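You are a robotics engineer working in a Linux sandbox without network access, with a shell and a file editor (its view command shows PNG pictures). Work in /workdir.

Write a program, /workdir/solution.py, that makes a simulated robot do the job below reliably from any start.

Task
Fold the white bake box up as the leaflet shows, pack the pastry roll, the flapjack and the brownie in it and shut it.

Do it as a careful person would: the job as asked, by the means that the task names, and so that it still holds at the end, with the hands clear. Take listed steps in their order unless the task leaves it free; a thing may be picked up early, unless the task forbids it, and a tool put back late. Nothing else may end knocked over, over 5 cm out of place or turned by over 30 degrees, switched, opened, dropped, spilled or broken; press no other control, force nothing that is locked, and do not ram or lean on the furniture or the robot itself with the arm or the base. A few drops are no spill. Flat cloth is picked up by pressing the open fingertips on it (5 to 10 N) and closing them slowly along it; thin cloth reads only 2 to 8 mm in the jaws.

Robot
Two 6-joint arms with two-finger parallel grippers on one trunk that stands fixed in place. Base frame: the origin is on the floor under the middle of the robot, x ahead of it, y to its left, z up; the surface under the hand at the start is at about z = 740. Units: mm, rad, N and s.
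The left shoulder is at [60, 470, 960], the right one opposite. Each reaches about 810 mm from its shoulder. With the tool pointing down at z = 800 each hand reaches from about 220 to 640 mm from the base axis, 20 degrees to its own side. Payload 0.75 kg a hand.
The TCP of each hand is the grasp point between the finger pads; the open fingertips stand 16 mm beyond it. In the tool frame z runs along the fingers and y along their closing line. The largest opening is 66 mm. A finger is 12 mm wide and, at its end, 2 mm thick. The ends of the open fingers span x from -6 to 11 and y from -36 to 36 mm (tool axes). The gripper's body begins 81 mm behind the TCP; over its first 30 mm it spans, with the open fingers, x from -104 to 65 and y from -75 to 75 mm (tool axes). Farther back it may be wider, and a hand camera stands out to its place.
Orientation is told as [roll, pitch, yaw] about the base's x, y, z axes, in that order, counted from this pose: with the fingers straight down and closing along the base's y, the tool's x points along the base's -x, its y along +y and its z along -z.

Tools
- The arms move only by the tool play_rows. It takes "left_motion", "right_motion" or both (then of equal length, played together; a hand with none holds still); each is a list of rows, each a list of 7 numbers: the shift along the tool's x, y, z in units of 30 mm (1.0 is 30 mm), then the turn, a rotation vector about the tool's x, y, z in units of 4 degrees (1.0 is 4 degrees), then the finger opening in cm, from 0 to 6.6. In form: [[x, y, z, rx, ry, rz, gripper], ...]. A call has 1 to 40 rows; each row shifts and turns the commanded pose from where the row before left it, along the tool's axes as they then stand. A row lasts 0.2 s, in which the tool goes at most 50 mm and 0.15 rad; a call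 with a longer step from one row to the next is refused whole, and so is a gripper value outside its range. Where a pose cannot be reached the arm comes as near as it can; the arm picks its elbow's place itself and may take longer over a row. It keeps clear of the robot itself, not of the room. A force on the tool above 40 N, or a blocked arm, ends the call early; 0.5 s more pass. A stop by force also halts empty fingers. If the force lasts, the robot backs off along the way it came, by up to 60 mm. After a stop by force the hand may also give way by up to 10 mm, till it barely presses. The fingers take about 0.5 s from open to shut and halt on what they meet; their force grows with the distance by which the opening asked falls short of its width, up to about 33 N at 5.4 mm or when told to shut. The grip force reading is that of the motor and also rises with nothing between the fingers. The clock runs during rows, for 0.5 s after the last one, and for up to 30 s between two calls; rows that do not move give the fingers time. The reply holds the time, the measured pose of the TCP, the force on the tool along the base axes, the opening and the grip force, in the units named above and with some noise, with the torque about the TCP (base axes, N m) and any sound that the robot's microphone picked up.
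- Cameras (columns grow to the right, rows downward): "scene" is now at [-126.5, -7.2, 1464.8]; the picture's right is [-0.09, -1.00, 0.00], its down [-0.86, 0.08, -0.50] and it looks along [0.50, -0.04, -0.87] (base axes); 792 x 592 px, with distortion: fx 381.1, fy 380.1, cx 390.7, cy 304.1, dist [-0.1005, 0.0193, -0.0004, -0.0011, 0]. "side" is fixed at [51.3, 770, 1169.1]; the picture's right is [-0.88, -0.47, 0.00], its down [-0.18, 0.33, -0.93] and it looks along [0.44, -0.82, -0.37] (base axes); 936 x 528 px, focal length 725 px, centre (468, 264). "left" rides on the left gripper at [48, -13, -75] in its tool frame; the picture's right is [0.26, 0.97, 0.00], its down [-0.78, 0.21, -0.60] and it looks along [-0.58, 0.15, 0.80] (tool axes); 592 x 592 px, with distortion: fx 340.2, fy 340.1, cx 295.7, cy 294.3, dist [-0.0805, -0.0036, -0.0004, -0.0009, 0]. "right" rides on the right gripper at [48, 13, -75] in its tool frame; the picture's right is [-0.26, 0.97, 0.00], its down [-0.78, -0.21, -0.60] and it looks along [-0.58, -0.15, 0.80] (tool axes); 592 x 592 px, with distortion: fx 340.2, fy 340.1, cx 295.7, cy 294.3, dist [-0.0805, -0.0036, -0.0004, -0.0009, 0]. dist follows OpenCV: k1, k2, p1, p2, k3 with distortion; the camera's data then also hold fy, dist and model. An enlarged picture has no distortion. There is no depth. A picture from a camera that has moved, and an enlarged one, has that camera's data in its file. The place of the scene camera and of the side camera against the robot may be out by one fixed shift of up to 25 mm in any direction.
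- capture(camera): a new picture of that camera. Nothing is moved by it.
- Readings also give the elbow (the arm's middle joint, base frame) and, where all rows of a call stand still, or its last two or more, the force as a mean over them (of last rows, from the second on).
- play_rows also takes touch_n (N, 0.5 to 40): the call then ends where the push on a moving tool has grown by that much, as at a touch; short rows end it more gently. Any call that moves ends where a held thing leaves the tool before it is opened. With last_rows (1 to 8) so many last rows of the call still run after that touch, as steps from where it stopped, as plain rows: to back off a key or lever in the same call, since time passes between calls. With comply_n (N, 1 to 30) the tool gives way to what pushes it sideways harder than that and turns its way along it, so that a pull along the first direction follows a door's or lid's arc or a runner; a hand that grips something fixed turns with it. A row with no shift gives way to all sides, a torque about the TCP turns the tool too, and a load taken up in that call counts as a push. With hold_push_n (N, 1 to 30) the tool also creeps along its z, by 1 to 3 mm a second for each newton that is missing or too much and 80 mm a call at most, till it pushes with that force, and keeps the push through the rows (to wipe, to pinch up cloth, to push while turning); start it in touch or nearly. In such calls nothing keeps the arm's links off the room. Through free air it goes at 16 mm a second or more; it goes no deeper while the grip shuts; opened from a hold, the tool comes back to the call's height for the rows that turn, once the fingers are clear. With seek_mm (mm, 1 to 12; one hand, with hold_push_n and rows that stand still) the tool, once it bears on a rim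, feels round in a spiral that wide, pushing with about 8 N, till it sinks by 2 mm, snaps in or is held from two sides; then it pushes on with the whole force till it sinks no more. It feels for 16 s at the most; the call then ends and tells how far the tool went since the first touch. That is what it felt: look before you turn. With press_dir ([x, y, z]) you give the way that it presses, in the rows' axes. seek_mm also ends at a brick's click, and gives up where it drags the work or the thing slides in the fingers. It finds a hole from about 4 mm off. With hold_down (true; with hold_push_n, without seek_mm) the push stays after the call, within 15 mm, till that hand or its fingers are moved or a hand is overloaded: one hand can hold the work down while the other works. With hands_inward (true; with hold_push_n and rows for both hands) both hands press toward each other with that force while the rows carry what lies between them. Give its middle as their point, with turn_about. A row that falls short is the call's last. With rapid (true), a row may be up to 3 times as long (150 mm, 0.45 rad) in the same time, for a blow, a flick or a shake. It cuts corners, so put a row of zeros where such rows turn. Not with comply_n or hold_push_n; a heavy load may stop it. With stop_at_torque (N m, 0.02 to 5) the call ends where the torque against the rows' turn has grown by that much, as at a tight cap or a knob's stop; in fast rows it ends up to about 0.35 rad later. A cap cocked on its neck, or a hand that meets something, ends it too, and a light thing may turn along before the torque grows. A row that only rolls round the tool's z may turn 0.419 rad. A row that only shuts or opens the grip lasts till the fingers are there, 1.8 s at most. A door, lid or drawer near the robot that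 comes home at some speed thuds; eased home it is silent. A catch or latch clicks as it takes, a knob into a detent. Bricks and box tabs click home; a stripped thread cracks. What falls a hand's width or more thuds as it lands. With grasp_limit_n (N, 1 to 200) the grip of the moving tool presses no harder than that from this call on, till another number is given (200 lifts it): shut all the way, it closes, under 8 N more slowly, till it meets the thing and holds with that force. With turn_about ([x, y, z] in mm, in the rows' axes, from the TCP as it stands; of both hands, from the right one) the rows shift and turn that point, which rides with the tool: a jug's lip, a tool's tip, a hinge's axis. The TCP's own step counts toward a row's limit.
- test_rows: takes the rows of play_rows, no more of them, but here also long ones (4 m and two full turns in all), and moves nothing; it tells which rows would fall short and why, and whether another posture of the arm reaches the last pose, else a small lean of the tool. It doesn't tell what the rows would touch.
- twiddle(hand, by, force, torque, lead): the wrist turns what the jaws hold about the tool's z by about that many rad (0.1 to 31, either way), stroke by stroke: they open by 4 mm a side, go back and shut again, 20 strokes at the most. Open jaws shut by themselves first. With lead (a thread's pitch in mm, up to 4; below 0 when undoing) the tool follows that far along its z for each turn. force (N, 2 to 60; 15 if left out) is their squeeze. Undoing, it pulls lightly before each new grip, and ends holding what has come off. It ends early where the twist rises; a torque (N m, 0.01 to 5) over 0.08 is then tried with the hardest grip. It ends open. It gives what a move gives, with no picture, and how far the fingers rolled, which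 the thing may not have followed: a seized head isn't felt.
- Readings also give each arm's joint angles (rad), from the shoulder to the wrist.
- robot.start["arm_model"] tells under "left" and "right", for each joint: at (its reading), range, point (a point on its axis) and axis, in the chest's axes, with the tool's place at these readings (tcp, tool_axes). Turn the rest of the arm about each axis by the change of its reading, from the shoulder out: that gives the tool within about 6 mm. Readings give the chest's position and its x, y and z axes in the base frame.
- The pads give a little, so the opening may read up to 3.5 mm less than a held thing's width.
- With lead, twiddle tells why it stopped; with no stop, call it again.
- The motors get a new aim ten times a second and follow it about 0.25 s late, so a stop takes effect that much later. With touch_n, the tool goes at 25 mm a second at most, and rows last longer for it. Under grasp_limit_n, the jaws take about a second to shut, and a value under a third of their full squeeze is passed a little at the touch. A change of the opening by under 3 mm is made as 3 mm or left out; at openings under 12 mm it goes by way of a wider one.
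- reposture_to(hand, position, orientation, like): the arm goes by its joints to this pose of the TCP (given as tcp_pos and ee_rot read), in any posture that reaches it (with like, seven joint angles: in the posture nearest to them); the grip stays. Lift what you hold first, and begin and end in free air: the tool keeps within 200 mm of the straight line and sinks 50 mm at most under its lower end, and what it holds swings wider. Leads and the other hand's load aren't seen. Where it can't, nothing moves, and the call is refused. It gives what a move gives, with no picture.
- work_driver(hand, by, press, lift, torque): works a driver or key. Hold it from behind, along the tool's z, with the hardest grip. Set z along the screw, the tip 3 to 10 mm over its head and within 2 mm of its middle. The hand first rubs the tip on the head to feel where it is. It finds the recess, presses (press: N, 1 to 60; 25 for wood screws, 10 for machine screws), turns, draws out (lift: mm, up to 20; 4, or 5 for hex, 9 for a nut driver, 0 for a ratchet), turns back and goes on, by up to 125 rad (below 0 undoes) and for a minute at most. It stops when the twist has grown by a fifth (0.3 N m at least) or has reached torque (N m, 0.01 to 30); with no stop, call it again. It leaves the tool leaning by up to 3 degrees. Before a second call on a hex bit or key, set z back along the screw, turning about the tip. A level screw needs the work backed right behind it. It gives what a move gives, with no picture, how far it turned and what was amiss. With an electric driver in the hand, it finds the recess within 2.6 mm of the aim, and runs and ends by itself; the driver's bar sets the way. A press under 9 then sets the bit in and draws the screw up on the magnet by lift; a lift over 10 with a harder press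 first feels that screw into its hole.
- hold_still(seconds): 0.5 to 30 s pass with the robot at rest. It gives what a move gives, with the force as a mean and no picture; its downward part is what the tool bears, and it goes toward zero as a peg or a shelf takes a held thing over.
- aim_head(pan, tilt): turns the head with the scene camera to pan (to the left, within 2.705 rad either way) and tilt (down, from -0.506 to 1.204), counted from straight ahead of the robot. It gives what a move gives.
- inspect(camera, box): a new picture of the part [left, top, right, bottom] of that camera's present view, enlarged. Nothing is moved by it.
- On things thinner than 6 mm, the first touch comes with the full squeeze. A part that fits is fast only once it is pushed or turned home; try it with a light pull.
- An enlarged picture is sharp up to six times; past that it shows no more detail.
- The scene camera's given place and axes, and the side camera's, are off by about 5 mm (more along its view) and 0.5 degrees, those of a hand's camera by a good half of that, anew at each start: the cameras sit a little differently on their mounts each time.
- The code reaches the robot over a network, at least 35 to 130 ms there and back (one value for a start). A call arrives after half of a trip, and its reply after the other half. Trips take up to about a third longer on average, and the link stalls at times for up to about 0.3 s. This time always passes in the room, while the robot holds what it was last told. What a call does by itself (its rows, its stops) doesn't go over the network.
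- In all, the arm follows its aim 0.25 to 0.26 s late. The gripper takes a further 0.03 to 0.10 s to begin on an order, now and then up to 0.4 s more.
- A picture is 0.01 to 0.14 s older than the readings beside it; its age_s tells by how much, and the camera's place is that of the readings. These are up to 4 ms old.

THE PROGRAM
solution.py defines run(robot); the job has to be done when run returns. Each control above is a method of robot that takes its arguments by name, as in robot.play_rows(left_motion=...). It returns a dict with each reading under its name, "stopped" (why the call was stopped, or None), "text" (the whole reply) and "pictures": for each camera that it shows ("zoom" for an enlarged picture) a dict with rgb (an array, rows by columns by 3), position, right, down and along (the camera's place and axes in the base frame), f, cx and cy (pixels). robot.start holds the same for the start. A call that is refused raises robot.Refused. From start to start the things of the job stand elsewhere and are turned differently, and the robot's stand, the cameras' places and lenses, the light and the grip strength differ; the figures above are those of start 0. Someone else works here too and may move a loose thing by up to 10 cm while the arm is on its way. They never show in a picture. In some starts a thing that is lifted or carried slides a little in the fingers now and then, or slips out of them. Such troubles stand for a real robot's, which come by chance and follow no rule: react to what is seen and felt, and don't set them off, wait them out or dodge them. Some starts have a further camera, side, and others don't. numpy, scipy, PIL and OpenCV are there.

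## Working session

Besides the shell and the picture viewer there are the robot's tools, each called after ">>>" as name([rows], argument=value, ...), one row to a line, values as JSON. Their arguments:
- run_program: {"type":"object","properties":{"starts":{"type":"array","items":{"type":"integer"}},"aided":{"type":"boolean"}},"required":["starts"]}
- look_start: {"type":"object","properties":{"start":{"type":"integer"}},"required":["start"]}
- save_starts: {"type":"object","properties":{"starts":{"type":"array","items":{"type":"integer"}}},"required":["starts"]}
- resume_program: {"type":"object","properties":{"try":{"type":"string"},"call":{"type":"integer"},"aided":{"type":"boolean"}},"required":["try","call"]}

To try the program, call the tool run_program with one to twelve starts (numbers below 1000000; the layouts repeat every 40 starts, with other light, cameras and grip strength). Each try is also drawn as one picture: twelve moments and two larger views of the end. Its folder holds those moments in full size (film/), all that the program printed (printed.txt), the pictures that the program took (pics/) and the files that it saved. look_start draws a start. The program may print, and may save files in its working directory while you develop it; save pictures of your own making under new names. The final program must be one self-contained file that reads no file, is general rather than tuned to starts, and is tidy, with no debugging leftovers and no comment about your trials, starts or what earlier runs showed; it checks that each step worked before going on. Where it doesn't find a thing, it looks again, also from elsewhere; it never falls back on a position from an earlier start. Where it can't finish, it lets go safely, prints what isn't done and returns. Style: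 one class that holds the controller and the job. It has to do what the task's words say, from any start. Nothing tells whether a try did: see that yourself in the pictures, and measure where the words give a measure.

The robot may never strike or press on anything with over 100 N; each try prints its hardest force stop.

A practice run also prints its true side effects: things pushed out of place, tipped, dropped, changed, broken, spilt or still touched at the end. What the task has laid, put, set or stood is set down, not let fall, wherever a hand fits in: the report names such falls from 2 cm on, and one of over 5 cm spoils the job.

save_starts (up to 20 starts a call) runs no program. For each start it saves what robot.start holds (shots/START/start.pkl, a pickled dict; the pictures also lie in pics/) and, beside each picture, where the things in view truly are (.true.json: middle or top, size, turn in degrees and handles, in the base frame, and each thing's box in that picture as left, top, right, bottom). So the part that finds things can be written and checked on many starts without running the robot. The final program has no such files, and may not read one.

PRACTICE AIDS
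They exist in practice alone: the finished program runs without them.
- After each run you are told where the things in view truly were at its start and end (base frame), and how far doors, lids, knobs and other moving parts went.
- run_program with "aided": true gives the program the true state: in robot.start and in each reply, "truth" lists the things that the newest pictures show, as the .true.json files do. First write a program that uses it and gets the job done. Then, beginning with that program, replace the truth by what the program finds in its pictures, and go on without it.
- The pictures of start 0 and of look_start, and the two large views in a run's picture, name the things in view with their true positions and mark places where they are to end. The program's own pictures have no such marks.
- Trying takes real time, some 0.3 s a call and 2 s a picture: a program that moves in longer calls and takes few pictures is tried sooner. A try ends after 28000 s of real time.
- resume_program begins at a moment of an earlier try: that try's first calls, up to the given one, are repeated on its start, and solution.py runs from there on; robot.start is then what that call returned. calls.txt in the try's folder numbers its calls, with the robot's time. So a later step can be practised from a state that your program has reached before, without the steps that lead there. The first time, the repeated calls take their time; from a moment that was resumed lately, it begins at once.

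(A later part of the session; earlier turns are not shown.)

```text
truly, parts that move: white bake box left lid wing turns from 90 (shut) to 0 (open) degrees: 0 at the start, 0 to 162.3 on the way, 91 at the end; white bake box left back ear turns from 90 (shut) to 0 (open) degrees: 0 at the start, -6.8 to 151.6 on the way, 89.4 at the end; white bake box lid turns from 90 (shut) to 0 (open) degrees: 0 at the start, -0.7 to 92.1 on the way, 92.1 at the end; white bake box lid flap turns from 90 (shut) to 0 (open) degrees: 0 at the start, 0 to 113.6 on the way, 87.5 at the end; white bake box back wall turns from 90 (shut) to 0 (open) degrees: -0 at the start, -1 to 90.5 on the way, 87.5 at the end; white bake box left side turns from 90 (shut) to 0 (open) degrees: 0 at the start, 0 to 139.4 on the way, 89.2 at the end; white bake box right lid wing turns from 90 (shut) to 0 (open) degrees: 0 at the start, 0 to 152.6 on the way, 88.9 at the end; white bake box right back ear turns from 90 (shut) to 0 (open) degrees: 0 at the start, -9.1 to 152 on the way, 89.4 at the end
[794] trying again, as let go pa 40
[898] trying again, as let go fl 18
[991] trying again, as let go br 74
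ended at step 19 call 1095 time 2579.1

start 17: the program ran to its end; ended at 2680 s after 1189 calls; force stops 0; side effects: none; picture: runs/097_start17/film.png
truly, at the start (base frame, mm): white bake box middle [505.0, -278.0, 741.0], turned -167.0 degrees; pastry roll middle [438.0, 204.0, 758.0], turned -5.0 degrees; white bake box inside top [506.0, -280.0, 743.0], turned -167.0 degrees; flapjack middle [426.0, 130.0, 755.0], turned -14.0 degrees; brownie middle [413.0, 53.0, 756.0], turned -1.0 degrees; white bake box right side middle [391.0, -304.0, 741.0], turned to 0.0 degrees (shut 90.0, open 0.0); white bake box right back ear middle [413.0, -401.0, 741.0], turned to 0.0 degrees (shut 90.0, open 0.0); white bake box back wall middle [527.0, -376.0, 741.0], turned to -0.0 degrees (shut 90.0, open 0.0); white bake box right front ear middle [369.0, -207.0, 741.0], turned to -0.0 degrees (shut 90.0, open 0.0); white bake box front wall middle [483.0, -181.0, 741.0], turned to -0.0 degrees (shut 90.0, open 0.0); baking sheet middle [426.0, 130.0, 744.0], turned -9.0 degrees; white bake box wall top middle [476.0, -153.0, 741.0], turned to -0.0 degrees (shut 90.0, open 0.0); white bake box right lid wing middle [445.0, -494.0, 741.0], turned to 0.0 degrees (shut 90.0, open 0.0); white bake box lid middle [548.0, -468.0, 741.0], turned to 0.0 degrees (shut 90.0, open 0.0); white bake box left side middle [619.0, -252.0, 741.0], turned to 0.0 degrees (shut 90.0, open 0.0); white bake box inner wall middle [470.0, -125.0, 741.0], turned to -0.0 degrees (shut 90.0, open 0.0)
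truly, at the end (base frame, mm): white bake box middle [372.0, -133.0, 741.0], turned -161.0 degrees; pastry roll middle [316.0, -153.0, 757.0], turned -66.0 degrees; white bake box inside top [373.0, -135.0, 743.0], turned -161.0 degrees; flapjack middle [429.0, -124.0, 754.0], turned -76.0 degrees; brownie middle [379.0, -147.0, 755.0], turned 20.0 degrees; orange t-shirt middle [634.0, 404.0, 775.0], its own corners (two of the hem, then the upper outer ends) [[694.0, 428.0, 741.0], [643.0, 381.0, 741.0], [528.0, 415.0, 741.0], [610.0, 443.0, 741.0]], the middle of its top edge [618.0, 425.0, 817.0], 17% lying open; white bake box right back ear middle [336.0, -221.0, 767.0], turned to 89.4 degrees (shut 90.0, open 0.0); white bake box back wall middle [397.0, -204.0, 767.0], turned to 87.5 degrees (shut 90.0, open 0.0); white bake box right lid wing middle [291.0, -166.0, 774.0], turned to 88.4 degrees (shut 90.0, open 0.0); white bake box right side middle [286.0, -163.0, 767.0], turned to 89.2 degrees (shut 90.0, open 0.0); baking sheet middle [426.0, 130.0, 744.0], turned -9.0 degrees
truly, parts that move: white bake box right side turns from 90 (shut) to 0 (open) degrees: 0 at the start, 0 to 140.3 on the way, 89.2 at the end; white bake box right back ear turns from 90 (shut) to 0 (open) degrees: 0 at the start, -8.6 to 152.4 on the way, 89.4 at the end; white bake box back wall turns from 90 (shut) to 0 (open) degrees: -0 at the start, -0.6 to 90.5 on the way, 87.5 at the end; white bake box right front ear turns from 90 (shut) to 0 (open) degrees: -0 at the start, -8.4 to 143.3 on the way, 89.6 at the end; white bake box front wall turns from 90 (shut) to 0 (open) degrees: -0 at the start, -1.4 to 94.2 on the way, 89.4 at the end; white bake box wall top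 turns from 90 (shut) to 0 (open) degrees: -0 at the start, -0.4 to 97.6 on the way, 89.1 at the end; white bake box right lid wing turns from 90 (shut) to 0 (open) degrees: 0 at the start, 0 to 149.2 on the way, 88.4 at the end; white bake box lid turns from 90 (shut) to 0 (open) degrees: 0 at the start, -0.4 to 92.1 on the way, 92.1 at the end
[914] trying again, as let go fl 63
[958] trying again, as stopped in row 4 (left hand): the held thing left the tool; the commanded pose is now the measured one
[1049] trying again, as let go br 22
ended at step 19 call 1189 time 2680.2

start 30: the program ran to its end; ended at 3059 s after 1341 calls; force stops 1, the hardest at 40 N; side effects: bake roll was dropped, not set down; pastry roll was let fall 6 cm into its place; picture: runs/097_start30/film.png
truly, at the start (base frame, mm): white bake box middle [401.0, -303.0, 741.0], turned 172.0 degrees; pastry roll middle [330.0, 134.0, 758.0], turned 66.0 degrees; white bake box inside top [401.0, -304.0, 743.0], turned 172.0 degrees; flapjack middle [396.0, 99.0, 755.0], turned 57.0 degrees; brownie middle [465.0, 62.0, 756.0], turned 70.0 degrees; baking sheet middle [396.0, 99.0, 744.0], turned 62.0 degrees; white bake box front wall middle [415.0, -204.0, 741.0], turned to -0.0 degrees (shut 90.0, open 0.0); white bake box wall top middle [420.0, -175.0, 741.0], turned to -0.0 degrees (shut 90.0, open 0.0); white bake box inner wall middle [424.0, -147.0, 741.0], turned to -0.0 degrees (shut 90.0, open 0.0); white bake box right front ear middle [300.0, -186.0, 741.0], turned to -0.0 degrees (shut 90.0, open 0.0); white bake box right side middle [285.0, -285.0, 741.0], turned to 0.0 degrees (shut 90.0, open 0.0); white bake box left front ear middle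 [531.0, -221.0, 741.0], turned to -0.0 degrees (shut 90.0, open 0.0); white bake box left side middle [517.0, -320.0, 741.0], turned to 0.0 degrees (shut 90.0, open 0.0); white bake box back wall middle [386.0, -401.0, 741.0], turned to -0.0 degrees (shut 90.0, open 0.0); white bake box right back ear middle [270.0, -384.0, 741.0], turned to 0.0 degrees (shut 90.0, open 0.0); white bake box left back ear middle [502.0, -418.0, 741.0], turned to 0.0 degrees (shut 90.0, open 0.0)
truly, at the end (base frame, mm): white bake box middle [366.0, -138.0, 741.0], turned -163.0 degrees; pastry roll middle [313.0, -161.0, 757.0], turned 111.0 degrees; white bake box inside top [367.0, -140.0, 743.0], turned -163.0 degrees; flapjack middle [422.0, -129.0, 762.0], turned 96.0 degrees; brownie middle [372.0, -149.0, 755.0], turned 17.0 degrees; orange t-shirt middle [534.0, 404.0, 775.0], its own corners (two of the hem, then the upper outer ends) [[594.0, 428.0, 741.0], [543.0, 381.0, 741.0], [428.0, 415.0, 741.0], [510.0, 443.0, 741.0]], the middle of its top edge [518.0, 425.0, 817.0], 17% lying open; white bake box right back ear middle [326.0, -225.0, 767.0], turned to 89.5 degrees (shut 90.0, open 0.0); white bake box back wall middle [388.0, -210.0, 767.0], turned to 88.1 degrees (shut 90.0, open 0.0); box leaflet middle [667.0, -347.0, 873.0], turned -94.0 degrees; white bake box right lid wing middle [284.0, -167.0, 773.0], turned to 90.5 degrees (shut 90.0, open 0.0); white bake box right side middle [278.0, -165.0, 767.0], turned to 89.3 degrees (shut 90.0, open 0.0); white bake box left back ear middle [447.0, -188.0, 767.0], turned to 89.5 degrees (shut 90.0, open 0.0)
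truly, parts that move: white bake box front wall turns from 90 (shut) to 0 (open) degrees: -0 at the start, -1.2 to 97.1 on the way, 89.5 at the end; white bake box wall top turns from 90 (shut) to 0 (open) degrees: -0 at the start, -0.5 to 87.5 on the way, 82 at the end; white bake box inner wall turns from 90 (shut) to 0 (open) degrees: -0 at the start, -1.2 to 121 on the way, 97.2 at the end; white bake box right front ear turns from 90 (shut) to 0 (open) degrees: -0 at the start, -3.5 to 142.4 on the way, 89.6 at the end; white bake box right side turns from 90 (shut) to 0 (open) degrees: 0 at the start, 0 to 136.2 on the way, 89.3 at the end; white bake box left front ear turns from 90 (shut) to 0 (open) degrees: -0 at the start, -3.2 to 138.8 on the way, 89.6 at the end; white bake box left side turns from 90 (shut) to 0 (open) degrees: 0 at the start, 0 to 136.9 on the way, 89.3 at the end; white bake box back wall turns from 90 (shut) to 0 (open) degrees: -0 at the start, -0.7 to 90.5 on the way, 88.1 at the end
[521] pressing no harder, as stopped in row 1 (right hand): the force on the tool passed its limit at 40 N (the readings are from after the stop); the commanded pose is now the measured one
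[916] trying again, as let go pa 25
[1155] trying again, as let go fl 58
[1215] trying again, as let go br 28
ended at step 19 call 1341 time 3058.6

start 5: the program ran to its end; ended at 2670 s after 1157 calls; force stops 1, the hardest at 40 N; side effects: none; picture: runs/097_start5/film.png
truly, at the start (base frame, mm): white bake box middle [401.0, -108.0, 741.0], turned 160.0 degrees; pastry roll middle [441.0, 200.0, 758.0], turned -71.0 degrees; white bake box inside top [401.0, -110.0, 743.0], turned 160.0 degrees; flapjack middle [369.0, 180.0, 755.0], turned -80.0 degrees; brownie middle [294.0, 160.0, 756.0], turned -67.0 degrees; white bake box right side middle [292.0, -68.0, 741.0], turned to 0.0 degrees (shut 90.0, open 0.0); white bake box right back ear middle [257.0, -161.0, 741.0], turned to 0.0 degrees (shut 90.0, open 0.0); white bake box back wall middle [367.0, -202.0, 741.0], turned to -0.0 degrees (shut 90.0, open 0.0); white bake box right front ear middle [326.0, 26.0, 741.0], turned to -0.0 degrees (shut 90.0, open 0.0); white bake box front wall middle [436.0, -15.0, 741.0], turned to -0.0 degrees (shut 90.0, open 0.0); white bake box wall top middle [446.0, 12.0, 741.0], turned to -0.0 degrees (shut 90.0, open 0.0); white bake box inner wall middle [456.0, 39.0, 741.0], turned to -0.0 degrees (shut 90.0, open 0.0); white bake box left side middle [511.0, -149.0, 741.0], turned to 0.0 degrees (shut 90.0, open 0.0); white bake box right lid wing middle [233.0, -256.0, 741.0], turned to 0.0 degrees (shut 90.0, open 0.0); white bake box lid middle [334.0, -290.0, 741.0], turned to 0.0 degrees (shut 90.0, open 0.0); baking sheet middle [369.0, 180.0, 744.0], turned -75.0 degrees
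truly, at the end (base frame, mm): white bake box middle [359.0, -148.0, 741.0], turned -162.0 degrees; pastry roll middle [302.0, -174.0, 757.0], turned -67.0 degrees; white bake box inside top [360.0, -150.0, 743.0], turned -162.0 degrees; flapjack middle [412.0, -134.0, 754.0], turned -74.0 degrees; brownie middle [365.0, -162.0, 755.0], turned -72.0 degrees; orange t-shirt middle [534.0, 504.0, 775.0], its own corners (two of the hem, then the upper outer ends) [[593.0, 529.0, 741.0], [543.0, 481.0, 741.0], [428.0, 515.0, 741.0], [509.0, 543.0, 741.0]], the middle of its top edge [518.0, 525.0, 817.0], 17% lying open; white bake box right back ear middle [320.0, -235.0, 767.0], turned to 89.4 degrees (shut 90.0, open 0.0); lens cloth middle [487.0, -826.0, 756.0], its own corners [[459.0, -751.0, 741.0], [468.0, -832.0, 741.0], [552.0, -942.0, 741.0], [429.0, -852.0, 741.0]], 24% lying open; baking sheet middle [369.0, 180.0, 744.0], turned -75.0 degrees; white bake box back wall middle [382.0, -220.0, 767.0], turned to 87.5 degrees (shut 90.0, open 0.0); white bake box right lid wing middle [277.0, -179.0, 773.0], turned to 87.9 degrees (shut 90.0, open 0.0); white bake box right side middle [272.0, -176.0, 767.0], turned to 89.3 degrees (shut 90.0, open 0.0); white bake box left back ear middle [441.0, -197.0, 767.0], turned to 89.4 degrees (shut 90.0, open 0.0); white bake box lid middle [361.0, -155.0, 793.0], turned to 92.4 degrees (shut 90.0, open 0.0)
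truly, parts that move: white bake box right side turns from 90 (shut) to 0 (open) degrees: 0 at the start, 0 to 140.7 on the way, 89.3 at the end; white bake box right back ear turns from 90 (shut) to 0 (open) degrees: 0 at the start, -9.6 to 152.1 on the way, 89.4 at the end; white bake box back wall turns from 90 (shut) to 0 (open) degrees: -0 at the start, -0.6 to 90.5 on the way, 87.5 at the end; white bake box right front ear turns from 90 (shut) to 0 (open) degrees: -0 at the start, -9.4 to 141.3 on the way, 89.6 at the end; white bake box front wall turns from 90 (shut) to 0 (open) degrees: -0 at the start, -1.2 to 94.2 on the way, 89.4 at the end; white bake box wall top turns from 90 (shut) to 0 (open) degrees: -0 at the start, -0.5 to 97.5 on the way, 89 at the end; white bake box inner wall turns from 90 (shut) to 0 (open) degrees: -0 at the start, -1.4 to 109 on the way, 90.2 at the end; white bake box left side turns from 90 (shut) to 0 (open) degrees: 0 at the start, 0 to 136.9 on the way, 89.2 at the end
[846] trying again, as let go pa 70
[919] trying again, as let go fl 20
[985] trying again, as let go br 43
[1086] trying again, as stopped in row 11 (left hand): the force on the tool passed its limit at 40 N (the readings are from after the stop); the commanded pose is now the measured one
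ended at step 19 call 1157 time 2670.2

start 14: the program ran to its end; ended at 2504 s after 1053 calls; force stops 0; side effects: none; picture: runs/097_start14/film.png
truly, at the start (base frame, mm): white bake box middle [412.0, -156.0, 741.0], turned 167.0 degrees; pastry roll middle [448.0, 158.0, 758.0], turned -147.0 degrees; white bake box inside top [412.0, -158.0, 743.0], turned 167.0 degrees; flapjack middle [412.0, 224.0, 755.0], turned -156.0 degrees; brownie middle [374.0, 292.0, 756.0], turned -143.0 degrees; white bake box back wall middle [390.0, -253.0, 741.0], turned to -0.0 degrees (shut 90.0, open 0.0); white bake box right side middle [298.0, -130.0, 741.0], turned to 0.0 degrees (shut 90.0, open 0.0); white bake box right back ear middle [276.0, -227.0, 741.0], turned to 0.0 degrees (shut 90.0, open 0.0); white bake box front wall middle [434.0, -59.0, 741.0], turned to -0.0 degrees (shut 90.0, open 0.0); white bake box left side middle [526.0, -182.0, 741.0], turned to 0.0 degrees (shut 90.0, open 0.0); white bake box right front ear middle [320.0, -32.0, 741.0], turned to -0.0 degrees (shut 90.0, open 0.0); white bake box wall top middle [441.0, -30.0, 741.0], turned to -0.0 degrees (shut 90.0, open 0.0); white bake box left back ear middle [504.0, -279.0, 741.0], turned to 0.0 degrees (shut 90.0, open 0.0); white bake box lid middle [369.0, -345.0, 741.0], turned to 0.0 degrees (shut 90.0, open 0.0); white bake box inner wall middle [447.0, -3.0, 741.0], turned to -0.0 degrees (shut 90.0, open 0.0); white bake box left front ear middle [548.0, -84.0, 741.0], turned to -0.0 degrees (shut 90.0, open 0.0)
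truly, at the end (base frame, mm): white bake box middle [368.0, -136.0, 741.0], turned -161.0 degrees; pastry roll middle [316.0, -162.0, 757.0], turned 113.0 degrees; white bake box inside top [368.0, -138.0, 743.0], turned -161.0 degrees; flapjack middle [425.0, -129.0, 754.0], turned 106.0 degrees; brownie middle [375.0, -150.0, 755.0], turned -162.0 degrees; orange t-shirt middle [534.0, 554.0, 775.0], its own corners (two of the hem, then the upper outer ends) [[594.0, 578.0, 741.0], [543.0, 531.0, 741.0], [428.0, 565.0, 741.0], [510.0, 593.0, 741.0]], the middle of its top edge [518.0, 575.0, 817.0], 17% lying open; lens cloth middle [487.0, -776.0, 756.0], its own corners [[459.0, -702.0, 741.0], [467.0, -783.0, 741.0], [551.0, -892.0, 741.0], [429.0, -802.0, 741.0]], 24% lying open; baking sheet middle [412.0, 224.0, 744.0], turned -151.0 degrees; white bake box right back ear middle [330.0, -224.0, 767.0], turned to 89.4 degrees (shut 90.0, open 0.0); white bake box back wall middle [392.0, -207.0, 767.0], turned to 87.5 degrees (shut 90.0, open 0.0); white bake box right lid wing middle [286.0, -167.0, 774.0], turned to 89.4 degrees (shut 90.0, open 0.0); white bake box right side middle [281.0, -165.0, 767.0], turned to 89.2 degrees (shut 90.0, open 0.0)
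truly, parts that move: white bake box back wall turns from 90 (shut) to 0 (open) degrees: -0 at the start, -0.8 to 90.5 on the way, 87.5 at the end; white bake box right side turns from 90 (shut) to 0 (open) degrees: 0 at the start, 0 to 140.1 on the way, 89.2 at the end; white bake box right back ear turns from 90 (shut) to 0 (open) degrees: 0 at the start, -8.2 to 153.1 on the way, 89.4 at the end; white bake box front wall turns from 90 (shut) to 0 (open) degrees: -0 at the start, -0.8 to 94.2 on the way, 89.4 at the end; white bake box left side turns from 90 (shut) to 0 (open) degrees: 0 at the start, 0 to 140 on the way, 89.2 at the end; white bake box right front ear turns from 90 (shut) to 0 (open) degrees: -0 at the start, -8 to 142.4 on the way, 89.6 at the end; white bake box wall top turns from 90 (shut) to 0 (open) degrees: -0 at the start, -0.5 to 97.3 on the way, 89.4 at the end; white bake box left back ear turns from 90 (shut) to 0 (open) degrees: 0 at the start, -11.2 to 151.8 on the way, 89.4 at the end
[771] trying again, as let go pa 29
[884] trying again, as let go fl 53
[951] trying again, as let go br 62
ended at step 19 call 1053 time 2503.8

start 20: the program ran to its end; ended at 2567 s after 1092 calls; force stops 0; side effects: none; picture: runs/097_start20/film.png
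truly, at the start (base frame, mm): white bake box middle [393.0, -145.0, 741.0], turned 176.0 degrees; pastry roll middle [448.0, 216.0, 758.0], turned 140.0 degrees; white bake box inside top [393.0, -146.0, 743.0], turned 176.0 degrees; flapjack middle [501.0, 270.0, 755.0], turned 131.0 degrees; brownie middle [555.0, 326.0, 756.0], turned 144.0 degrees; white bake box right front ear middle [283.0, -37.0, 741.0], turned to -0.0 degrees (shut 90.0, open 0.0); baking sheet middle [501.0, 270.0, 744.0], turned 136.0 degrees; white bake box right side middle [276.0, -137.0, 741.0], turned to 0.0 degrees (shut 90.0, open 0.0); white bake box front wall middle [400.0, -45.0, 741.0], turned to -0.0 degrees (shut 90.0, open 0.0); white bake box wall top middle [402.0, -16.0, 741.0], turned to -0.0 degrees (shut 90.0, open 0.0); white bake box inner wall middle [404.0, 12.0, 741.0], turned to -0.0 degrees (shut 90.0, open 0.0); white bake box right back ear middle [270.0, -236.0, 741.0], turned to 0.0 degrees (shut 90.0, open 0.0); white bake box left front ear middle [517.0, -53.0, 741.0], turned to -0.0 degrees (shut 90.0, open 0.0); white bake box back wall middle [387.0, -244.0, 741.0], turned to -0.0 degrees (shut 90.0, open 0.0); white bake box left side middle [510.0, -153.0, 741.0], turned to 0.0 degrees (shut 90.0, open 0.0); orange t-shirt middle [534.0, 554.0, 775.0], its own corners (two of the hem, then the upper outer ends) [[594.0, 578.0, 741.0], [543.0, 531.0, 741.0], [428.0, 565.0, 741.0], [510.0, 593.0, 741.0]], the middle of its top edge [518.0, 575.0, 817.0], 17% lying open
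truly, at the end (base frame, mm): white bake box middle [360.0, -138.0, 741.0], turned -162.0 degrees; pastry roll middle [306.0, -157.0, 757.0], turned 111.0 degrees; white bake box inside top [360.0, -140.0, 743.0], turned -162.0 degrees; flapjack middle [413.0, -126.0, 754.0], turned 106.0 degrees; brownie middle [364.0, -151.0, 755.0], turned 108.0 degrees; orange t-shirt middle [534.0, 554.0, 775.0], its own corners (two of the hem, then the upper outer ends) [[594.0, 578.0, 741.0], [543.0, 531.0, 741.0], [428.0, 565.0, 741.0], [510.0, 593.0, 741.0]], the middle of its top edge [518.0, 575.0, 817.0], 17% lying open; lens cloth middle [487.0, -776.0, 756.0], its own corners [[459.0, -702.0, 741.0], [467.0, -783.0, 741.0], [551.0, -892.0, 741.0], [429.0, -802.0, 741.0]], 24% lying open; baking sheet middle [501.0, 270.0, 744.0], turned 136.0 degrees; white bake box right back ear middle [321.0, -225.0, 767.0], turned to 89.4 degrees (shut 90.0, open 0.0); white bake box back wall middle [383.0, -210.0, 767.0], turned to 87.5 degrees (shut 90.0, open 0.0); white bake box right lid wing middle [279.0, -168.0, 773.0], turned to 92.9 degrees (shut 90.0, open 0.0); white bake box right side middle [272.0, -166.0, 767.0], turned to 89.3 degrees (shut 90.0, open 0.0); white bake box left back ear middle [442.0, -186.0, 767.0], turned to 89.4 degrees (shut 90.0, open 0.0)
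truly, parts that move: white bake box right front ear turns from 90 (shut) to 0 (open) degrees: -0 at the start, -6.7 to 142.2 on the way, 89.6 at the end; white bake box right side turns from 90 (shut) to 0 (open) degrees: 0 at the start, 0 to 139.4 on the way, 89.3 at the end; white bake box front wall turns from 90 (shut) to 0 (open) degrees: -0 at the start, -1.1 to 93.8 on the way, 89.4 at the end; white bake box wall top turns from 90 (shut) to 0 (open) degrees: -0 at the start, -0.4 to 97.6 on the way, 90 at the end; white bake box inner wall turns from 90 (shut) to 0 (open) degrees: -0 at the start, -1.2 to 109.6 on the way, 89.2 at the end; white bake box right back ear turns from 90 (shut) to 0 (open) degrees: 0 at the start, -6.8 to 152.2 on the way, 89.4 at the end; white bake box left front ear turns from 90 (shut) to 0 (open) degrees: -0 at the start, -10.2 to 139 on the way, 89.6 at the end; white bake box back wall turns from 90 (shut) to 0 (open) degrees: -0 at the start, -0.7 to 90.5 on the way, 87.5 at the end
[821] trying again, as let go pa 52
[925] trying again, as let go fl 70
[989] trying again, as let go br 63
ended at step 19 call 1092 time 2566.6

start 27: the program ran to its end; ended at 2492 s after 1060 calls; force stops 0; side effects: none; picture: runs/097_start27/film.png
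truly, at the start (base frame, mm): white bake box middle [490.0, -186.0, 741.0], turned 175.0 degrees; pastry roll middle [451.0, 93.0, 758.0], turned -76.0 degrees; white bake box inside top [490.0, -188.0, 743.0], turned 175.0 degrees; flapjack middle [377.0, 80.0, 755.0], turned -85.0 degrees; brownie middle [300.0, 67.0, 756.0], turned -72.0 degrees; baking sheet middle [377.0, 80.0, 744.0], turned -80.0 degrees; white bake box right side middle [374.0, -175.0, 741.0], turned to 0.0 degrees (shut 90.0, open 0.0); white bake box right back ear middle [364.0, -274.0, 741.0], turned to 0.0 degrees (shut 90.0, open 0.0); white bake box right front ear middle [383.0, -76.0, 741.0], turned to -0.0 degrees (shut 90.0, open 0.0); white bake box back wall middle [481.0, -286.0, 741.0], turned to -0.0 degrees (shut 90.0, open 0.0); white bake box front wall middle [500.0, -87.0, 741.0], turned to -0.0 degrees (shut 90.0, open 0.0); white bake box wall top middle [502.0, -58.0, 741.0], turned to -0.0 degrees (shut 90.0, open 0.0); white bake box right lid wing middle [366.0, -373.0, 741.0], turned to 0.0 degrees (shut 90.0, open 0.0); white bake box inner wall middle [505.0, -30.0, 741.0], turned to -0.0 degrees (shut 90.0, open 0.0); white bake box lid middle [472.0, -380.0, 741.0], turned to 0.0 degrees (shut 90.0, open 0.0); white bake box left side middle [607.0, -197.0, 741.0], turned to 0.0 degrees (shut 90.0, open 0.0)
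truly, at the end (base frame, mm): white bake box middle [365.0, -135.0, 741.0], turned -162.0 degrees; pastry roll middle [308.0, -157.0, 757.0], turned -67.0 degrees; white bake box inside top [366.0, -136.0, 743.0], turned -162.0 degrees; flapjack middle [420.0, -119.0, 754.0], turned -75.0 degrees; brownie middle [370.0, -145.0, 755.0], turned -72.0 degrees; orange t-shirt middle [584.0, 454.0, 775.0], its own corners (two of the hem, then the upper outer ends) [[644.0, 479.0, 741.0], [593.0, 431.0, 741.0], [478.0, 465.0, 741.0], [559.0, 493.0, 741.0]], the middle of its top edge [568.0, 475.0, 817.0], 17% lying open; white bake box right back ear middle [327.0, -222.0, 767.0], turned to 89.5 degrees (shut 90.0, open 0.0); white bake box back wall middle [389.0, -206.0, 767.0], turned to 87.5 degrees (shut 90.0, open 0.0); white bake box right lid wing middle [283.0, -166.0, 773.0], turned to 88.0 degrees (shut 90.0, open 0.0); lens cloth middle [537.0, -876.0, 756.0], its own corners [[509.0, -801.0, 741.0], [518.0, -882.0, 741.0], [602.0, -992.0, 741.0], [479.0, -902.0, 741.0]], 24% lying open; white bake box right side middle [278.0, -163.0, 767.0], turned to 89.3 degrees (shut 90.0, open 0.0); white bake box left back ear middle [448.0, -182.0, 767.0], turned to 89.5 degrees (shut 90.0, open 0.0)
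truly, parts that move: white bake box right side turns from 90 (shut) to 0 (open) degrees: 0 at the start, 0 to 139.8 on the way, 89.3 at the end; white bake box right back ear turns from 90 (shut) to 0 (open) degrees: 0 at the start, -7.7 to 153.1 on the way, 89.5 at the end; white bake box right front ear turns from 90 (shut) to 0 (open) degrees: -0 at the start, -7.5 to 147.8 on the way, 89.6 at the end; white bake box back wall turns from 90 (shut) to 0 (open) degrees: -0 at the start, -0.9 to 90.5 on the way, 87.5 at the end; white bake box front wall turns from 90 (shut) to 0 (open) degrees: -0 at the start, -0.6 to 102.9 on the way, 89.4 at the end; white bake box wall top turns from 90 (shut) to 0 (open) degrees: -0 at the start, -0.5 to 93 on the way, 87 at the end; white bake box right lid wing turns from 90 (shut) to 0 (open) degrees: 0 at the start, 0 to 150.7 on the way, 88 at the end; white bake box inner wall turns from 90 (shut) to 0 (open) degrees: -0 at the start, -1.3 to 109.4 on the way, 92.2 at the end
[845] trying again, as let go fl 68
[937] trying again, as let go br 52
ended at step 19 call 1060 time 2492.0

start 35: the program ran to its end; ended at 2822 s after 1176 calls; force stops 1, the hardest at 40 N; side effects: none; picture: runs/097_start35/film.png
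truly, at the start (base frame, mm): white bake box middle [464.0, -83.0, 741.0], turned 173.0 degrees; pastry roll middle [578.0, 320.0, 758.0], turned -25.0 degrees; white bake box inside top [464.0, -85.0, 743.0], turned 173.0 degrees; flapjack middle [542.0, 254.0, 755.0], turned -34.0 degrees; brownie middle [504.0, 186.0, 756.0], turned -21.0 degrees; white bake box right side middle [348.0, -69.0, 741.0], turned to 0.0 degrees (shut 90.0, open 0.0); white bake box right front ear middle [360.0, 30.0, 741.0], turned to -0.0 degrees (shut 90.0, open 0.0); white bake box right back ear middle [336.0, -168.0, 741.0], turned to 0.0 degrees (shut 90.0, open 0.0); baking sheet middle [542.0, 254.0, 744.0], turned -29.0 degrees; white bake box front wall middle [476.0, 16.0, 741.0], turned to -0.0 degrees (shut 90.0, open 0.0); white bake box back wall middle [452.0, -182.0, 741.0], turned to -0.0 degrees (shut 90.0, open 0.0); white bake box wall top middle [480.0, 45.0, 741.0], turned to -0.0 degrees (shut 90.0, open 0.0); white bake box inner wall middle [483.0, 73.0, 741.0], turned to -0.0 degrees (shut 90.0, open 0.0); white bake box right lid wing middle [335.0, -266.0, 741.0], turned to 0.0 degrees (shut 90.0, open 0.0); orange t-shirt middle [584.0, 554.0, 775.0], its own corners (two of the hem, then the upper outer ends) [[644.0, 578.0, 741.0], [593.0, 531.0, 741.0], [478.0, 565.0, 741.0], [560.0, 593.0, 741.0]], the middle of its top edge [568.0, 575.0, 817.0], 17% lying open; white bake box lid middle [441.0, -276.0, 741.0], turned to 0.0 degrees (shut 90.0, open 0.0)
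truly, at the end (base frame, mm): white bake box middle [364.0, -140.0, 741.0], turned -163.0 degrees; pastry roll middle [314.0, -162.0, 757.0], turned -71.0 degrees; white bake box inside top [365.0, -142.0, 743.0], turned -163.0 degrees; flapjack middle [421.0, -131.0, 754.0], turned -73.0 degrees; brownie middle [372.0, -155.0, 755.0], turned -73.0 degrees; orange t-shirt middle [584.0, 554.0, 775.0], its own corners (two of the hem, then the upper outer ends) [[644.0, 578.0, 741.0], [593.0, 531.0, 741.0], [478.0, 565.0, 741.0], [560.0, 593.0, 741.0]], the middle of its top edge [568.0, 575.0, 817.0], 17% lying open; lens cloth middle [537.0, -776.0, 756.0], its own corners [[509.0, -702.0, 741.0], [517.0, -783.0, 741.0], [601.0, -892.0, 741.0], [479.0, -802.0, 741.0]], 24% lying open; white bake box right back ear middle [325.0, -227.0, 767.0], turned to 89.4 degrees (shut 90.0, open 0.0); baking sheet middle [542.0, 254.0, 744.0], turned -29.0 degrees; white bake box back wall middle [387.0, -212.0, 767.0], turned to 87.5 degrees (shut 90.0, open 0.0); white bake box right lid wing middle [282.0, -170.0, 773.0], turned to 88.8 degrees (shut 90.0, open 0.0); white bake box right side middle [277.0, -167.0, 767.0], turned to 89.3 degrees (shut 90.0, open 0.0); white bake box left back ear middle [446.0, -189.0, 767.0], turned to 89.4 degrees (shut 90.0, open 0.0)
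truly, parts that move: white bake box right side turns from 90 (shut) to 0 (open) degrees: 0 at the start, 0 to 141.9 on the way, 89.3 at the end; white bake box right front ear turns from 90 (shut) to 0 (open) degrees: -0 at the start, -11.9 to 140.3 on the way, 89.6 at the end; white bake box right back ear turns from 90 (shut) to 0 (open) degrees: 0 at the start, -12.1 to 152 on the way, 89.4 at the end; white bake box front wall turns from 90 (shut) to 0 (open) degrees: -0 at the start, -1.7 to 92.2 on the way, 89.4 at the end; white bake box back wall turns from 90 (shut) to 0 (open) degrees: -0 at the start, -1 to 90.5 on the way, 87.5 at the end; white bake box wall top turns from 90 (shut) to 0 (open) degrees: -0 at the start, -0.4 to 97.3 on the way, 88.9 at the end; white bake box inner wall turns from 90 (shut) to 0 (open) degrees: -0 at the start, -1.1 to 108.3 on the way, 90.3 at the end; white bake box right lid wing turns from 90 (shut) to 0 (open) degrees: 0 at the start, 0 to 151.8 on the way, 88.8 at the end
[782] trying again, as let go pa 36
[898] trying again, as let go fl 41
[990] trying again, as let go br 45
[1091] trying again, as stopped in row 10 (left hand): the force on the tool passed its limit at 40 N (the readings are from after the stop); the commanded pose is now the measured one
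ended at step 19 call 1176 time 2822.0

start 8: the program ran to its end; ended at 2556 s after 1065 calls; force stops 0; side effects: none; picture: runs/097_start8/film.png
truly, at the start (base frame, mm): white bake box middle [390.0, -115.0, 741.0], turned 140.0 degrees; pastry roll middle [459.0, 240.0, 758.0], turned -113.0 degrees; white bake box inside top [389.0, -117.0, 743.0], turned 140.0 degrees; flapjack middle [392.0, 274.0, 755.0], turned -122.0 degrees; brownie middle [323.0, 310.0, 756.0], turned -109.0 degrees; white bake box right side middle [300.0, -41.0, 741.0], turned to 0.0 degrees (shut 90.0, open 0.0); white bake box right front ear middle [364.0, 36.0, 741.0], turned to -0.0 degrees (shut 90.0, open 0.0); white bake box front wall middle [454.0, -38.0, 741.0], turned to -0.0 degrees (shut 90.0, open 0.0); white bake box right back ear middle [237.0, -117.0, 741.0], turned to 0.0 degrees (shut 90.0, open 0.0); baking sheet middle [392.0, 274.0, 744.0], turned -117.0 degrees; white bake box back wall middle [327.0, -192.0, 741.0], turned to -0.0 degrees (shut 90.0, open 0.0); white bake box wall top middle [472.0, -16.0, 741.0], turned to -0.0 degrees (shut 90.0, open 0.0); white bake box inner wall middle [490.0, 6.0, 741.0], turned to -0.0 degrees (shut 90.0, open 0.0); white bake box left side middle [481.0, -190.0, 741.0], turned to 0.0 degrees (shut 90.0, open 0.0); white bake box left front ear middle [544.0, -113.0, 741.0], turned to -0.0 degrees (shut 90.0, open 0.0); white bake box right lid wing middle [183.0, -200.0, 741.0], turned to 0.0 degrees (shut 90.0, open 0.0)
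truly, at the end (base frame, mm): white bake box middle [358.0, -143.0, 741.0], turned -163.0 degrees; pastry roll middle [305.0, -162.0, 757.0], turned -64.0 degrees; white bake box inside top [358.0, -145.0, 743.0], turned -163.0 degrees; flapjack middle [414.0, -132.0, 754.0], turned -73.0 degrees; brownie middle [364.0, -155.0, 755.0], turned -163.0 degrees; orange t-shirt middle [534.0, 604.0, 775.0], its own corners (two of the hem, then the upper outer ends) [[593.0, 629.0, 741.0], [543.0, 581.0, 741.0], [428.0, 615.0, 741.0], [509.0, 643.0, 741.0]], the middle of its top edge [518.0, 625.0, 817.0], 17% lying open; baking sheet middle [392.0, 274.0, 744.0], turned -117.0 degrees; lens cloth middle [487.0, -726.0, 756.0], its own corners [[459.0, -651.0, 741.0], [468.0, -732.0, 741.0], [552.0, -842.0, 741.0], [429.0, -752.0, 741.0]], 24% lying open; white bake box right back ear middle [318.0, -229.0, 767.0], turned to 89.4 degrees (shut 90.0, open 0.0); white bake box back wall middle [380.0, -215.0, 767.0], turned to 87.6 degrees (shut 90.0, open 0.0); white bake box right lid wing middle [275.0, -173.0, 772.0], turned to 89.1 degrees (shut 90.0, open 0.0); white bake box right side middle [270.0, -170.0, 767.0], turned to 89.4 degrees (shut 90.0, open 0.0); white bake box left back ear middle [439.0, -192.0, 767.0], turned to 89.4 degrees (shut 90.0, open 0.0)
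truly, parts that move: white bake box right side turns from 90 (shut) to 0 (open) degrees: 0 at the start, 0 to 141 on the way, 89.4 at the end; white bake box right front ear turns from 90 (shut) to 0 (open) degrees: -0 at the start, -9.9 to 138.8 on the way, 89.6 at the end; white bake box front wall turns from 90 (shut) to 0 (open) degrees: -0 at the start, -1.9 to 94 on the way, 89.4 at the end; white bake box right back ear turns from 90 (shut) to 0 (open) degrees: 0 at the start, -10.2 to 151.5 on the way, 89.4 at the end; white bake box back wall turns from 90 (shut) to 0 (open) degrees: -0 at the start, -1.4 to 90.5 on the way, 87.6 at the end; white bake box wall top turns from 90 (shut) to 0 (open) degrees: -0 at the start, -0.4 to 97.7 on the way, 89.4 at the end; white bake box inner wall turns from 90 (shut) to 0 (open) degrees: -0 at the start, -0 to 109 on the way, 89.8 at the end; white bake box left side turns from 90 (shut) to 0 (open) degrees: 0 at the start, 0 to 143.6 on the way, 89.4 at the end
[750] trying again, as let go pa 49
[867] trying again, as let go fl 38
[963] trying again, as let go br 55
ended at step 19 call 1065 time 2556.2

start 38: the program ran to its end; ended at 2742 s after 1168 calls; force stops 0; side effects: none; picture: runs/097_start38/film.png
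truly, at the start (base frame, mm): white bake box middle [389.0, -33.0, 741.0], turned 162.0 degrees; pastry roll middle [381.0, 373.0, 758.0], turned 51.0 degrees; white bake box inside top [388.0, -35.0, 743.0], turned 162.0 degrees; flapjack middle [436.0, 322.0, 755.0], turned 42.0 degrees; brownie middle [493.0, 269.0, 756.0], turned 55.0 degrees; baking sheet middle [436.0, 322.0, 744.0], turned 47.0 degrees; white bake box right side middle [277.0, 3.0, 741.0], turned to 0.0 degrees (shut 90.0, open 0.0); white bake box right back ear middle [247.0, -92.0, 741.0], turned to 0.0 degrees (shut 90.0, open 0.0); white bake box back wall middle [358.0, -128.0, 741.0], turned to -0.0 degrees (shut 90.0, open 0.0); white bake box right front ear middle [308.0, 98.0, 741.0], turned to -0.0 degrees (shut 90.0, open 0.0); white bake box inner wall middle [437.0, 116.0, 741.0], turned to -0.0 degrees (shut 90.0, open 0.0); white bake box front wall middle [419.0, 62.0, 741.0], turned to -0.0 degrees (shut 90.0, open 0.0); white bake box wall top middle [428.0, 89.0, 741.0], turned to -0.0 degrees (shut 90.0, open 0.0); white bake box right lid wing middle [227.0, -188.0, 741.0], turned to 0.0 degrees (shut 90.0, open 0.0); white bake box lid middle [329.0, -218.0, 741.0], turned to 0.0 degrees (shut 90.0, open 0.0); white bake box left side middle [500.0, -69.0, 741.0], turned to 0.0 degrees (shut 90.0, open 0.0)
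truly, at the end (base frame, mm): white bake box middle [363.0, -137.0, 741.0], turned -164.0 degrees; pastry roll middle [309.0, -160.0, 757.0], turned -68.0 degrees; white bake box inside top [363.0, -139.0, 743.0], turned -164.0 degrees; flapjack middle [420.0, -128.0, 754.0], turned -75.0 degrees; brownie middle [369.0, -154.0, 755.0], turned 16.0 degrees; orange t-shirt middle [534.0, 604.0, 775.0], its own corners (two of the hem, then the upper outer ends) [[594.0, 628.0, 741.0], [543.0, 581.0, 741.0], [428.0, 615.0, 741.0], [510.0, 643.0, 741.0]], the middle of its top edge [518.0, 625.0, 817.0], 17% lying open; baking sheet middle [436.0, 322.0, 744.0], turned 47.0 degrees; lens cloth middle [487.0, -726.0, 756.0], its own corners [[459.0, -652.0, 741.0], [467.0, -733.0, 741.0], [551.0, -842.0, 741.0], [429.0, -752.0, 741.0]], 24% lying open; white bake box right back ear middle [322.0, -223.0, 767.0], turned to 89.4 degrees (shut 90.0, open 0.0); white bake box back wall middle [384.0, -209.0, 767.0], turned to 87.4 degrees (shut 90.0, open 0.0); white bake box right lid wing middle [280.0, -166.0, 775.0], turned to 87.8 degrees (shut 90.0, open 0.0); white bake box right side middle [275.0, -163.0, 767.0], turned to 89.2 degrees (shut 90.0, open 0.0); white bake box left back ear middle [444.0, -187.0, 767.0], turned to 89.4 degrees (shut 90.0, open 0.0)
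truly, parts that move: white bake box right side turns from 90 (shut) to 0 (open) degrees: 0 at the start, 0 to 139.7 on the way, 89.2 at the end; white bake box right back ear turns from 90 (shut) to 0 (open) degrees: 0 at the start, -7.3 to 152.4 on the way, 89.4 at the end; white bake box back wall turns from 90 (shut) to 0 (open) degrees: -0 at the start, -0.9 to 90.5 on the way, 87.4 at the end; white bake box right front ear turns from 90 (shut) to 0 (open) degrees: -0 at the start, -7.1 to 142.7 on the way, 89.6 at the end; white bake box inner wall turns from 90 (shut) to 0 (open) degrees: -0 at the start, -0 to 110 on the way, 89.9 at the end; white bake box front wall turns from 90 (shut) to 0 (open) degrees: -0 at the start, -2 to 95.8 on the way, 89.4 at the end; white bake box wall top turns from 90 (shut) to 0 (open) degrees: -0 at the start, -0.3 to 97.6 on the way, 89.3 at the end; white bake box right lid wing turns from 90 (shut) to 0 (open) degrees: 0 at the start, 0 to 150.8 on the way, 87.8 at the end
[888] trying again, as let go pa 43
[994] trying again, as let go fl 46
[1057] trying again, as let go br 39
ended at step 19 call 1168 time 2737.9
```

```bash
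cd /workdir; cat /tmp/mc.txt | cut -c1-260; echo; ./lg 097_start5 1062 1100 v | cut -c1-190; echo; ./lg 097_start35 1068 1100 v | cut -c1-190; grep -h "hand view" runs/097*/log.txt | cut -c1-100
```

```text
[1065] ~press<sweep_lid: | r 0,-223,90 lag -0,-0,0 w0 g20
[1066] ~press<sweep_lid: li6 | r -0,-133,156 lag 0,-0,1 w0 g20
[1067] ~press<sweep_lid: | r 0,-77,163 lag 0,-0,1 w0 g20
[1068] ~press<sweep_lid: li10 | r -0,-54,157 lag 1,-2,1 w0 g21
[1069] ~press<sweep_lid: li22 | r 0,-33,146 lag 1,-1,1 w0 g20
[1070] ~press<sweep_lid: ba90 li33 | r 0,-20,132 lag 0,-2,2 w0 g20
[1071] ~press<sweep_lid: li44 | r -0,-9,115 lag 1,-1,2 w0 g20
[1072] ~press<sweep_lid: li42 | r -0,-41,85 lag 2,-0,3 w0 g21
[1073] ~press<sweep_lid: | r -0,-71,66 lag 2,-1,2 w65 g0
[1074] ~press<sweep_lid: | r 0,-66,61 lag 2,-2,1 w65 g0
[1075] ~press<tuck_flap: li45 | r 0,-56,62 lag 0,-3,-0 w62 g0
[1076] ~press<tuck_flap: li53 | r 0,-53,60 lag 0,-4,-1 w62 g0
[1077] ~tuck_flap<shut_lid: | l -0,61,136 lag -0,1,2 w34 g0
[1081] STOP stopped in row 11 (left hand): the force on the tool passed its limit at 40 N (the readings are from after the stop); the commanded pose is now the measured one
[1083] ~tuck_flap<shut_lid: ba84 li66 | l 2,41,116 lag -0,0,-1 w30 g0
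[1084] ~leave_lid<shut_lid: ba87 li62 | l 2,65,171 lag -1,-1,1 w33 g0
[1085] ~leave_lid<shut_lid: li49 | r 1,-75,67 lag -1,-2,-0 w62 g0
[1086] ~leave_lid<shut_lid: li35 | r 0,-270,110 lag 1,0,0 w62 g0
[1086] TROUBLE stopped in row 11 (left hand): the force on the tool passed its limit at 40 N (the readings are from after the stop); the commanded pose is now the measured one
[1088] ~squeeze<withdraw: | l 2,66,169 lag -0,0,-1 w43 g0
[1090] ~squeeze<withdraw: | r 1,-271,109 lag -0,-0,-0 w66 g0
[1091] ~rise<park: | r 1,-271,168 lag 1,-1,1 w66 g0
[1093] ~swing<park: | r -196,-376,210 lag -1,-2,2 w66 g0
[1097] ~swing<park: ba49 | l 176,617,210 lag 2,-1,2 w66 g0
[1100] look li fl .87/.86/.86: ba49 li35
[1100] * try (shut)

[1070] ~press<sweep_lid: | r -0,-226,84 lag 1,-1,1 w0 g25
[1071] ~press<sweep_lid: li6 | r 0,-133,156 lag 1,-1,1 w0 g25
[1072] ~press<sweep_lid: | r -0,-76,163 lag 2,-2,1 w0 g25
[1073] ~press<sweep_lid: li11 | r -0,-54,157 lag 2,-1,3 w0 g25
[1074] ~press<sweep_lid: li22 | r -0,-33,146 lag 2,-1,1 w0 g25
[1075] ~press<sweep_lid: ba90 li33 | r 0,-20,132 lag 0,-1,1 w0 g25
[1076] ~press<sweep_lid: li45 | r -0,-9,115 lag -0,-0,2 w0 g25
[1077] ~press<sweep_lid: | r -0,-41,85 lag 0,0,1 w0 g24
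[1078] ~press<sweep_lid: in90 li43 | r -0,-71,66 lag 2,1,4 w65 g0
[1079] ~press<sweep_lid: | r -0,-66,61 lag 2,-0,3 w64 g0
[1080] ~press<tuck_flap: li46 | r 0,-56,62 lag 1,-3,-0 w62 g0
[1081] ~press<tuck_flap: li54 | r -0,-53,60 lag 1,-4,-1 w62 g0
[1082] ~tuck_flap<shut_lid: | l 0,60,138 lag -0,1,1 w34 g0
[1086] STOP stopped in row 10 (left hand): the force on the tool passed its limit at 40 N (the readings are from after the stop); the commanded pose is now the measured one
[1088] ~tuck_flap<shut_lid: ba84 li65 | l 3,44,118 lag -0,0,-1 w30 g0
[1089] ~leave_lid<shut_lid: ba86 li62 | l 2,66,174 lag 0,-0,1 w34 g0
[1090] ~leave_lid<shut_lid: li48 | r 3,-71,70 lag -0,-1,0 w62 g0
[1091] ~leave_lid<shut_lid: li35 | r 0,-270,110 lag 0,1,-0 w62 g0
[1091] TROUBLE stopped in row 10 (left hand): the force on the tool passed its limit at 40 N (the readings are from after the stop); the commanded pose is now the measured one
[1093] ~squeeze<withdraw: | l 3,67,173 lag -1,-0,-1 w44 g0
[1095] ~squeeze<withdraw: | r 0,-270,108 lag -0,-0,-0 w66 g0
[1096] ~rise<park: | r 0,-270,161 lag 1,-1,-0 w66 g0
[1098] ~swing<park: | r -189,-378,210 lag 2,-2,3 w66 g0
[862] #### hand view 3 pa 1,1,1
[869] #### hand view 4 fl -1,2,-0 br -1,1,-0
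[845] #### hand view 3 pa 1,0,1
[854] #### hand view 4 fl 1,1,1 br 1,2,1
[892] #### hand view 3 pa 2,-0,1 br 1,2,-1
[900] #### hand view 4 fl -2,1,-1
[887] #### hand view 3 pa -1,-2,1
[894] #### hand view 4 fl -0,3,-1
[1092] #### hand view 3 pa -1,-2,1 br 0,1,1
[1101] #### hand view 4 fl 0,-0,-1
[820] #### hand view 3 pa 3,2,-2 fl 0,2,-0 br 2,2,-2
[829] #### hand view 4 fl -0,2,-0 br 1,3,-3
[859] #### hand view 3 pa 1,0,0
[868] #### hand view 4 fl -0,2,-3 br -1,2,-2
[1047] #### hand view 3 pa 3,15,7 br 1,2,-1
[1056] #### hand view 4 
[858] #### hand view 3 pa -0,-1,1
[867] #### hand view 4 fl 2,2,0 br 0,1,0
[954] #### hand view 3 pa 2,-1,-1
[963] #### hand view 4 fl -0,2,-1 br -0,2,2
[893] #### hand view 3 pa 3,3,1
[902] #### hand view 4 fl -1,2,1 br -2,2,0
[814] #### hand view 3 pa -1,-0,2
[822] #### hand view 4 fl -1,3,1 br 1,5,3
```

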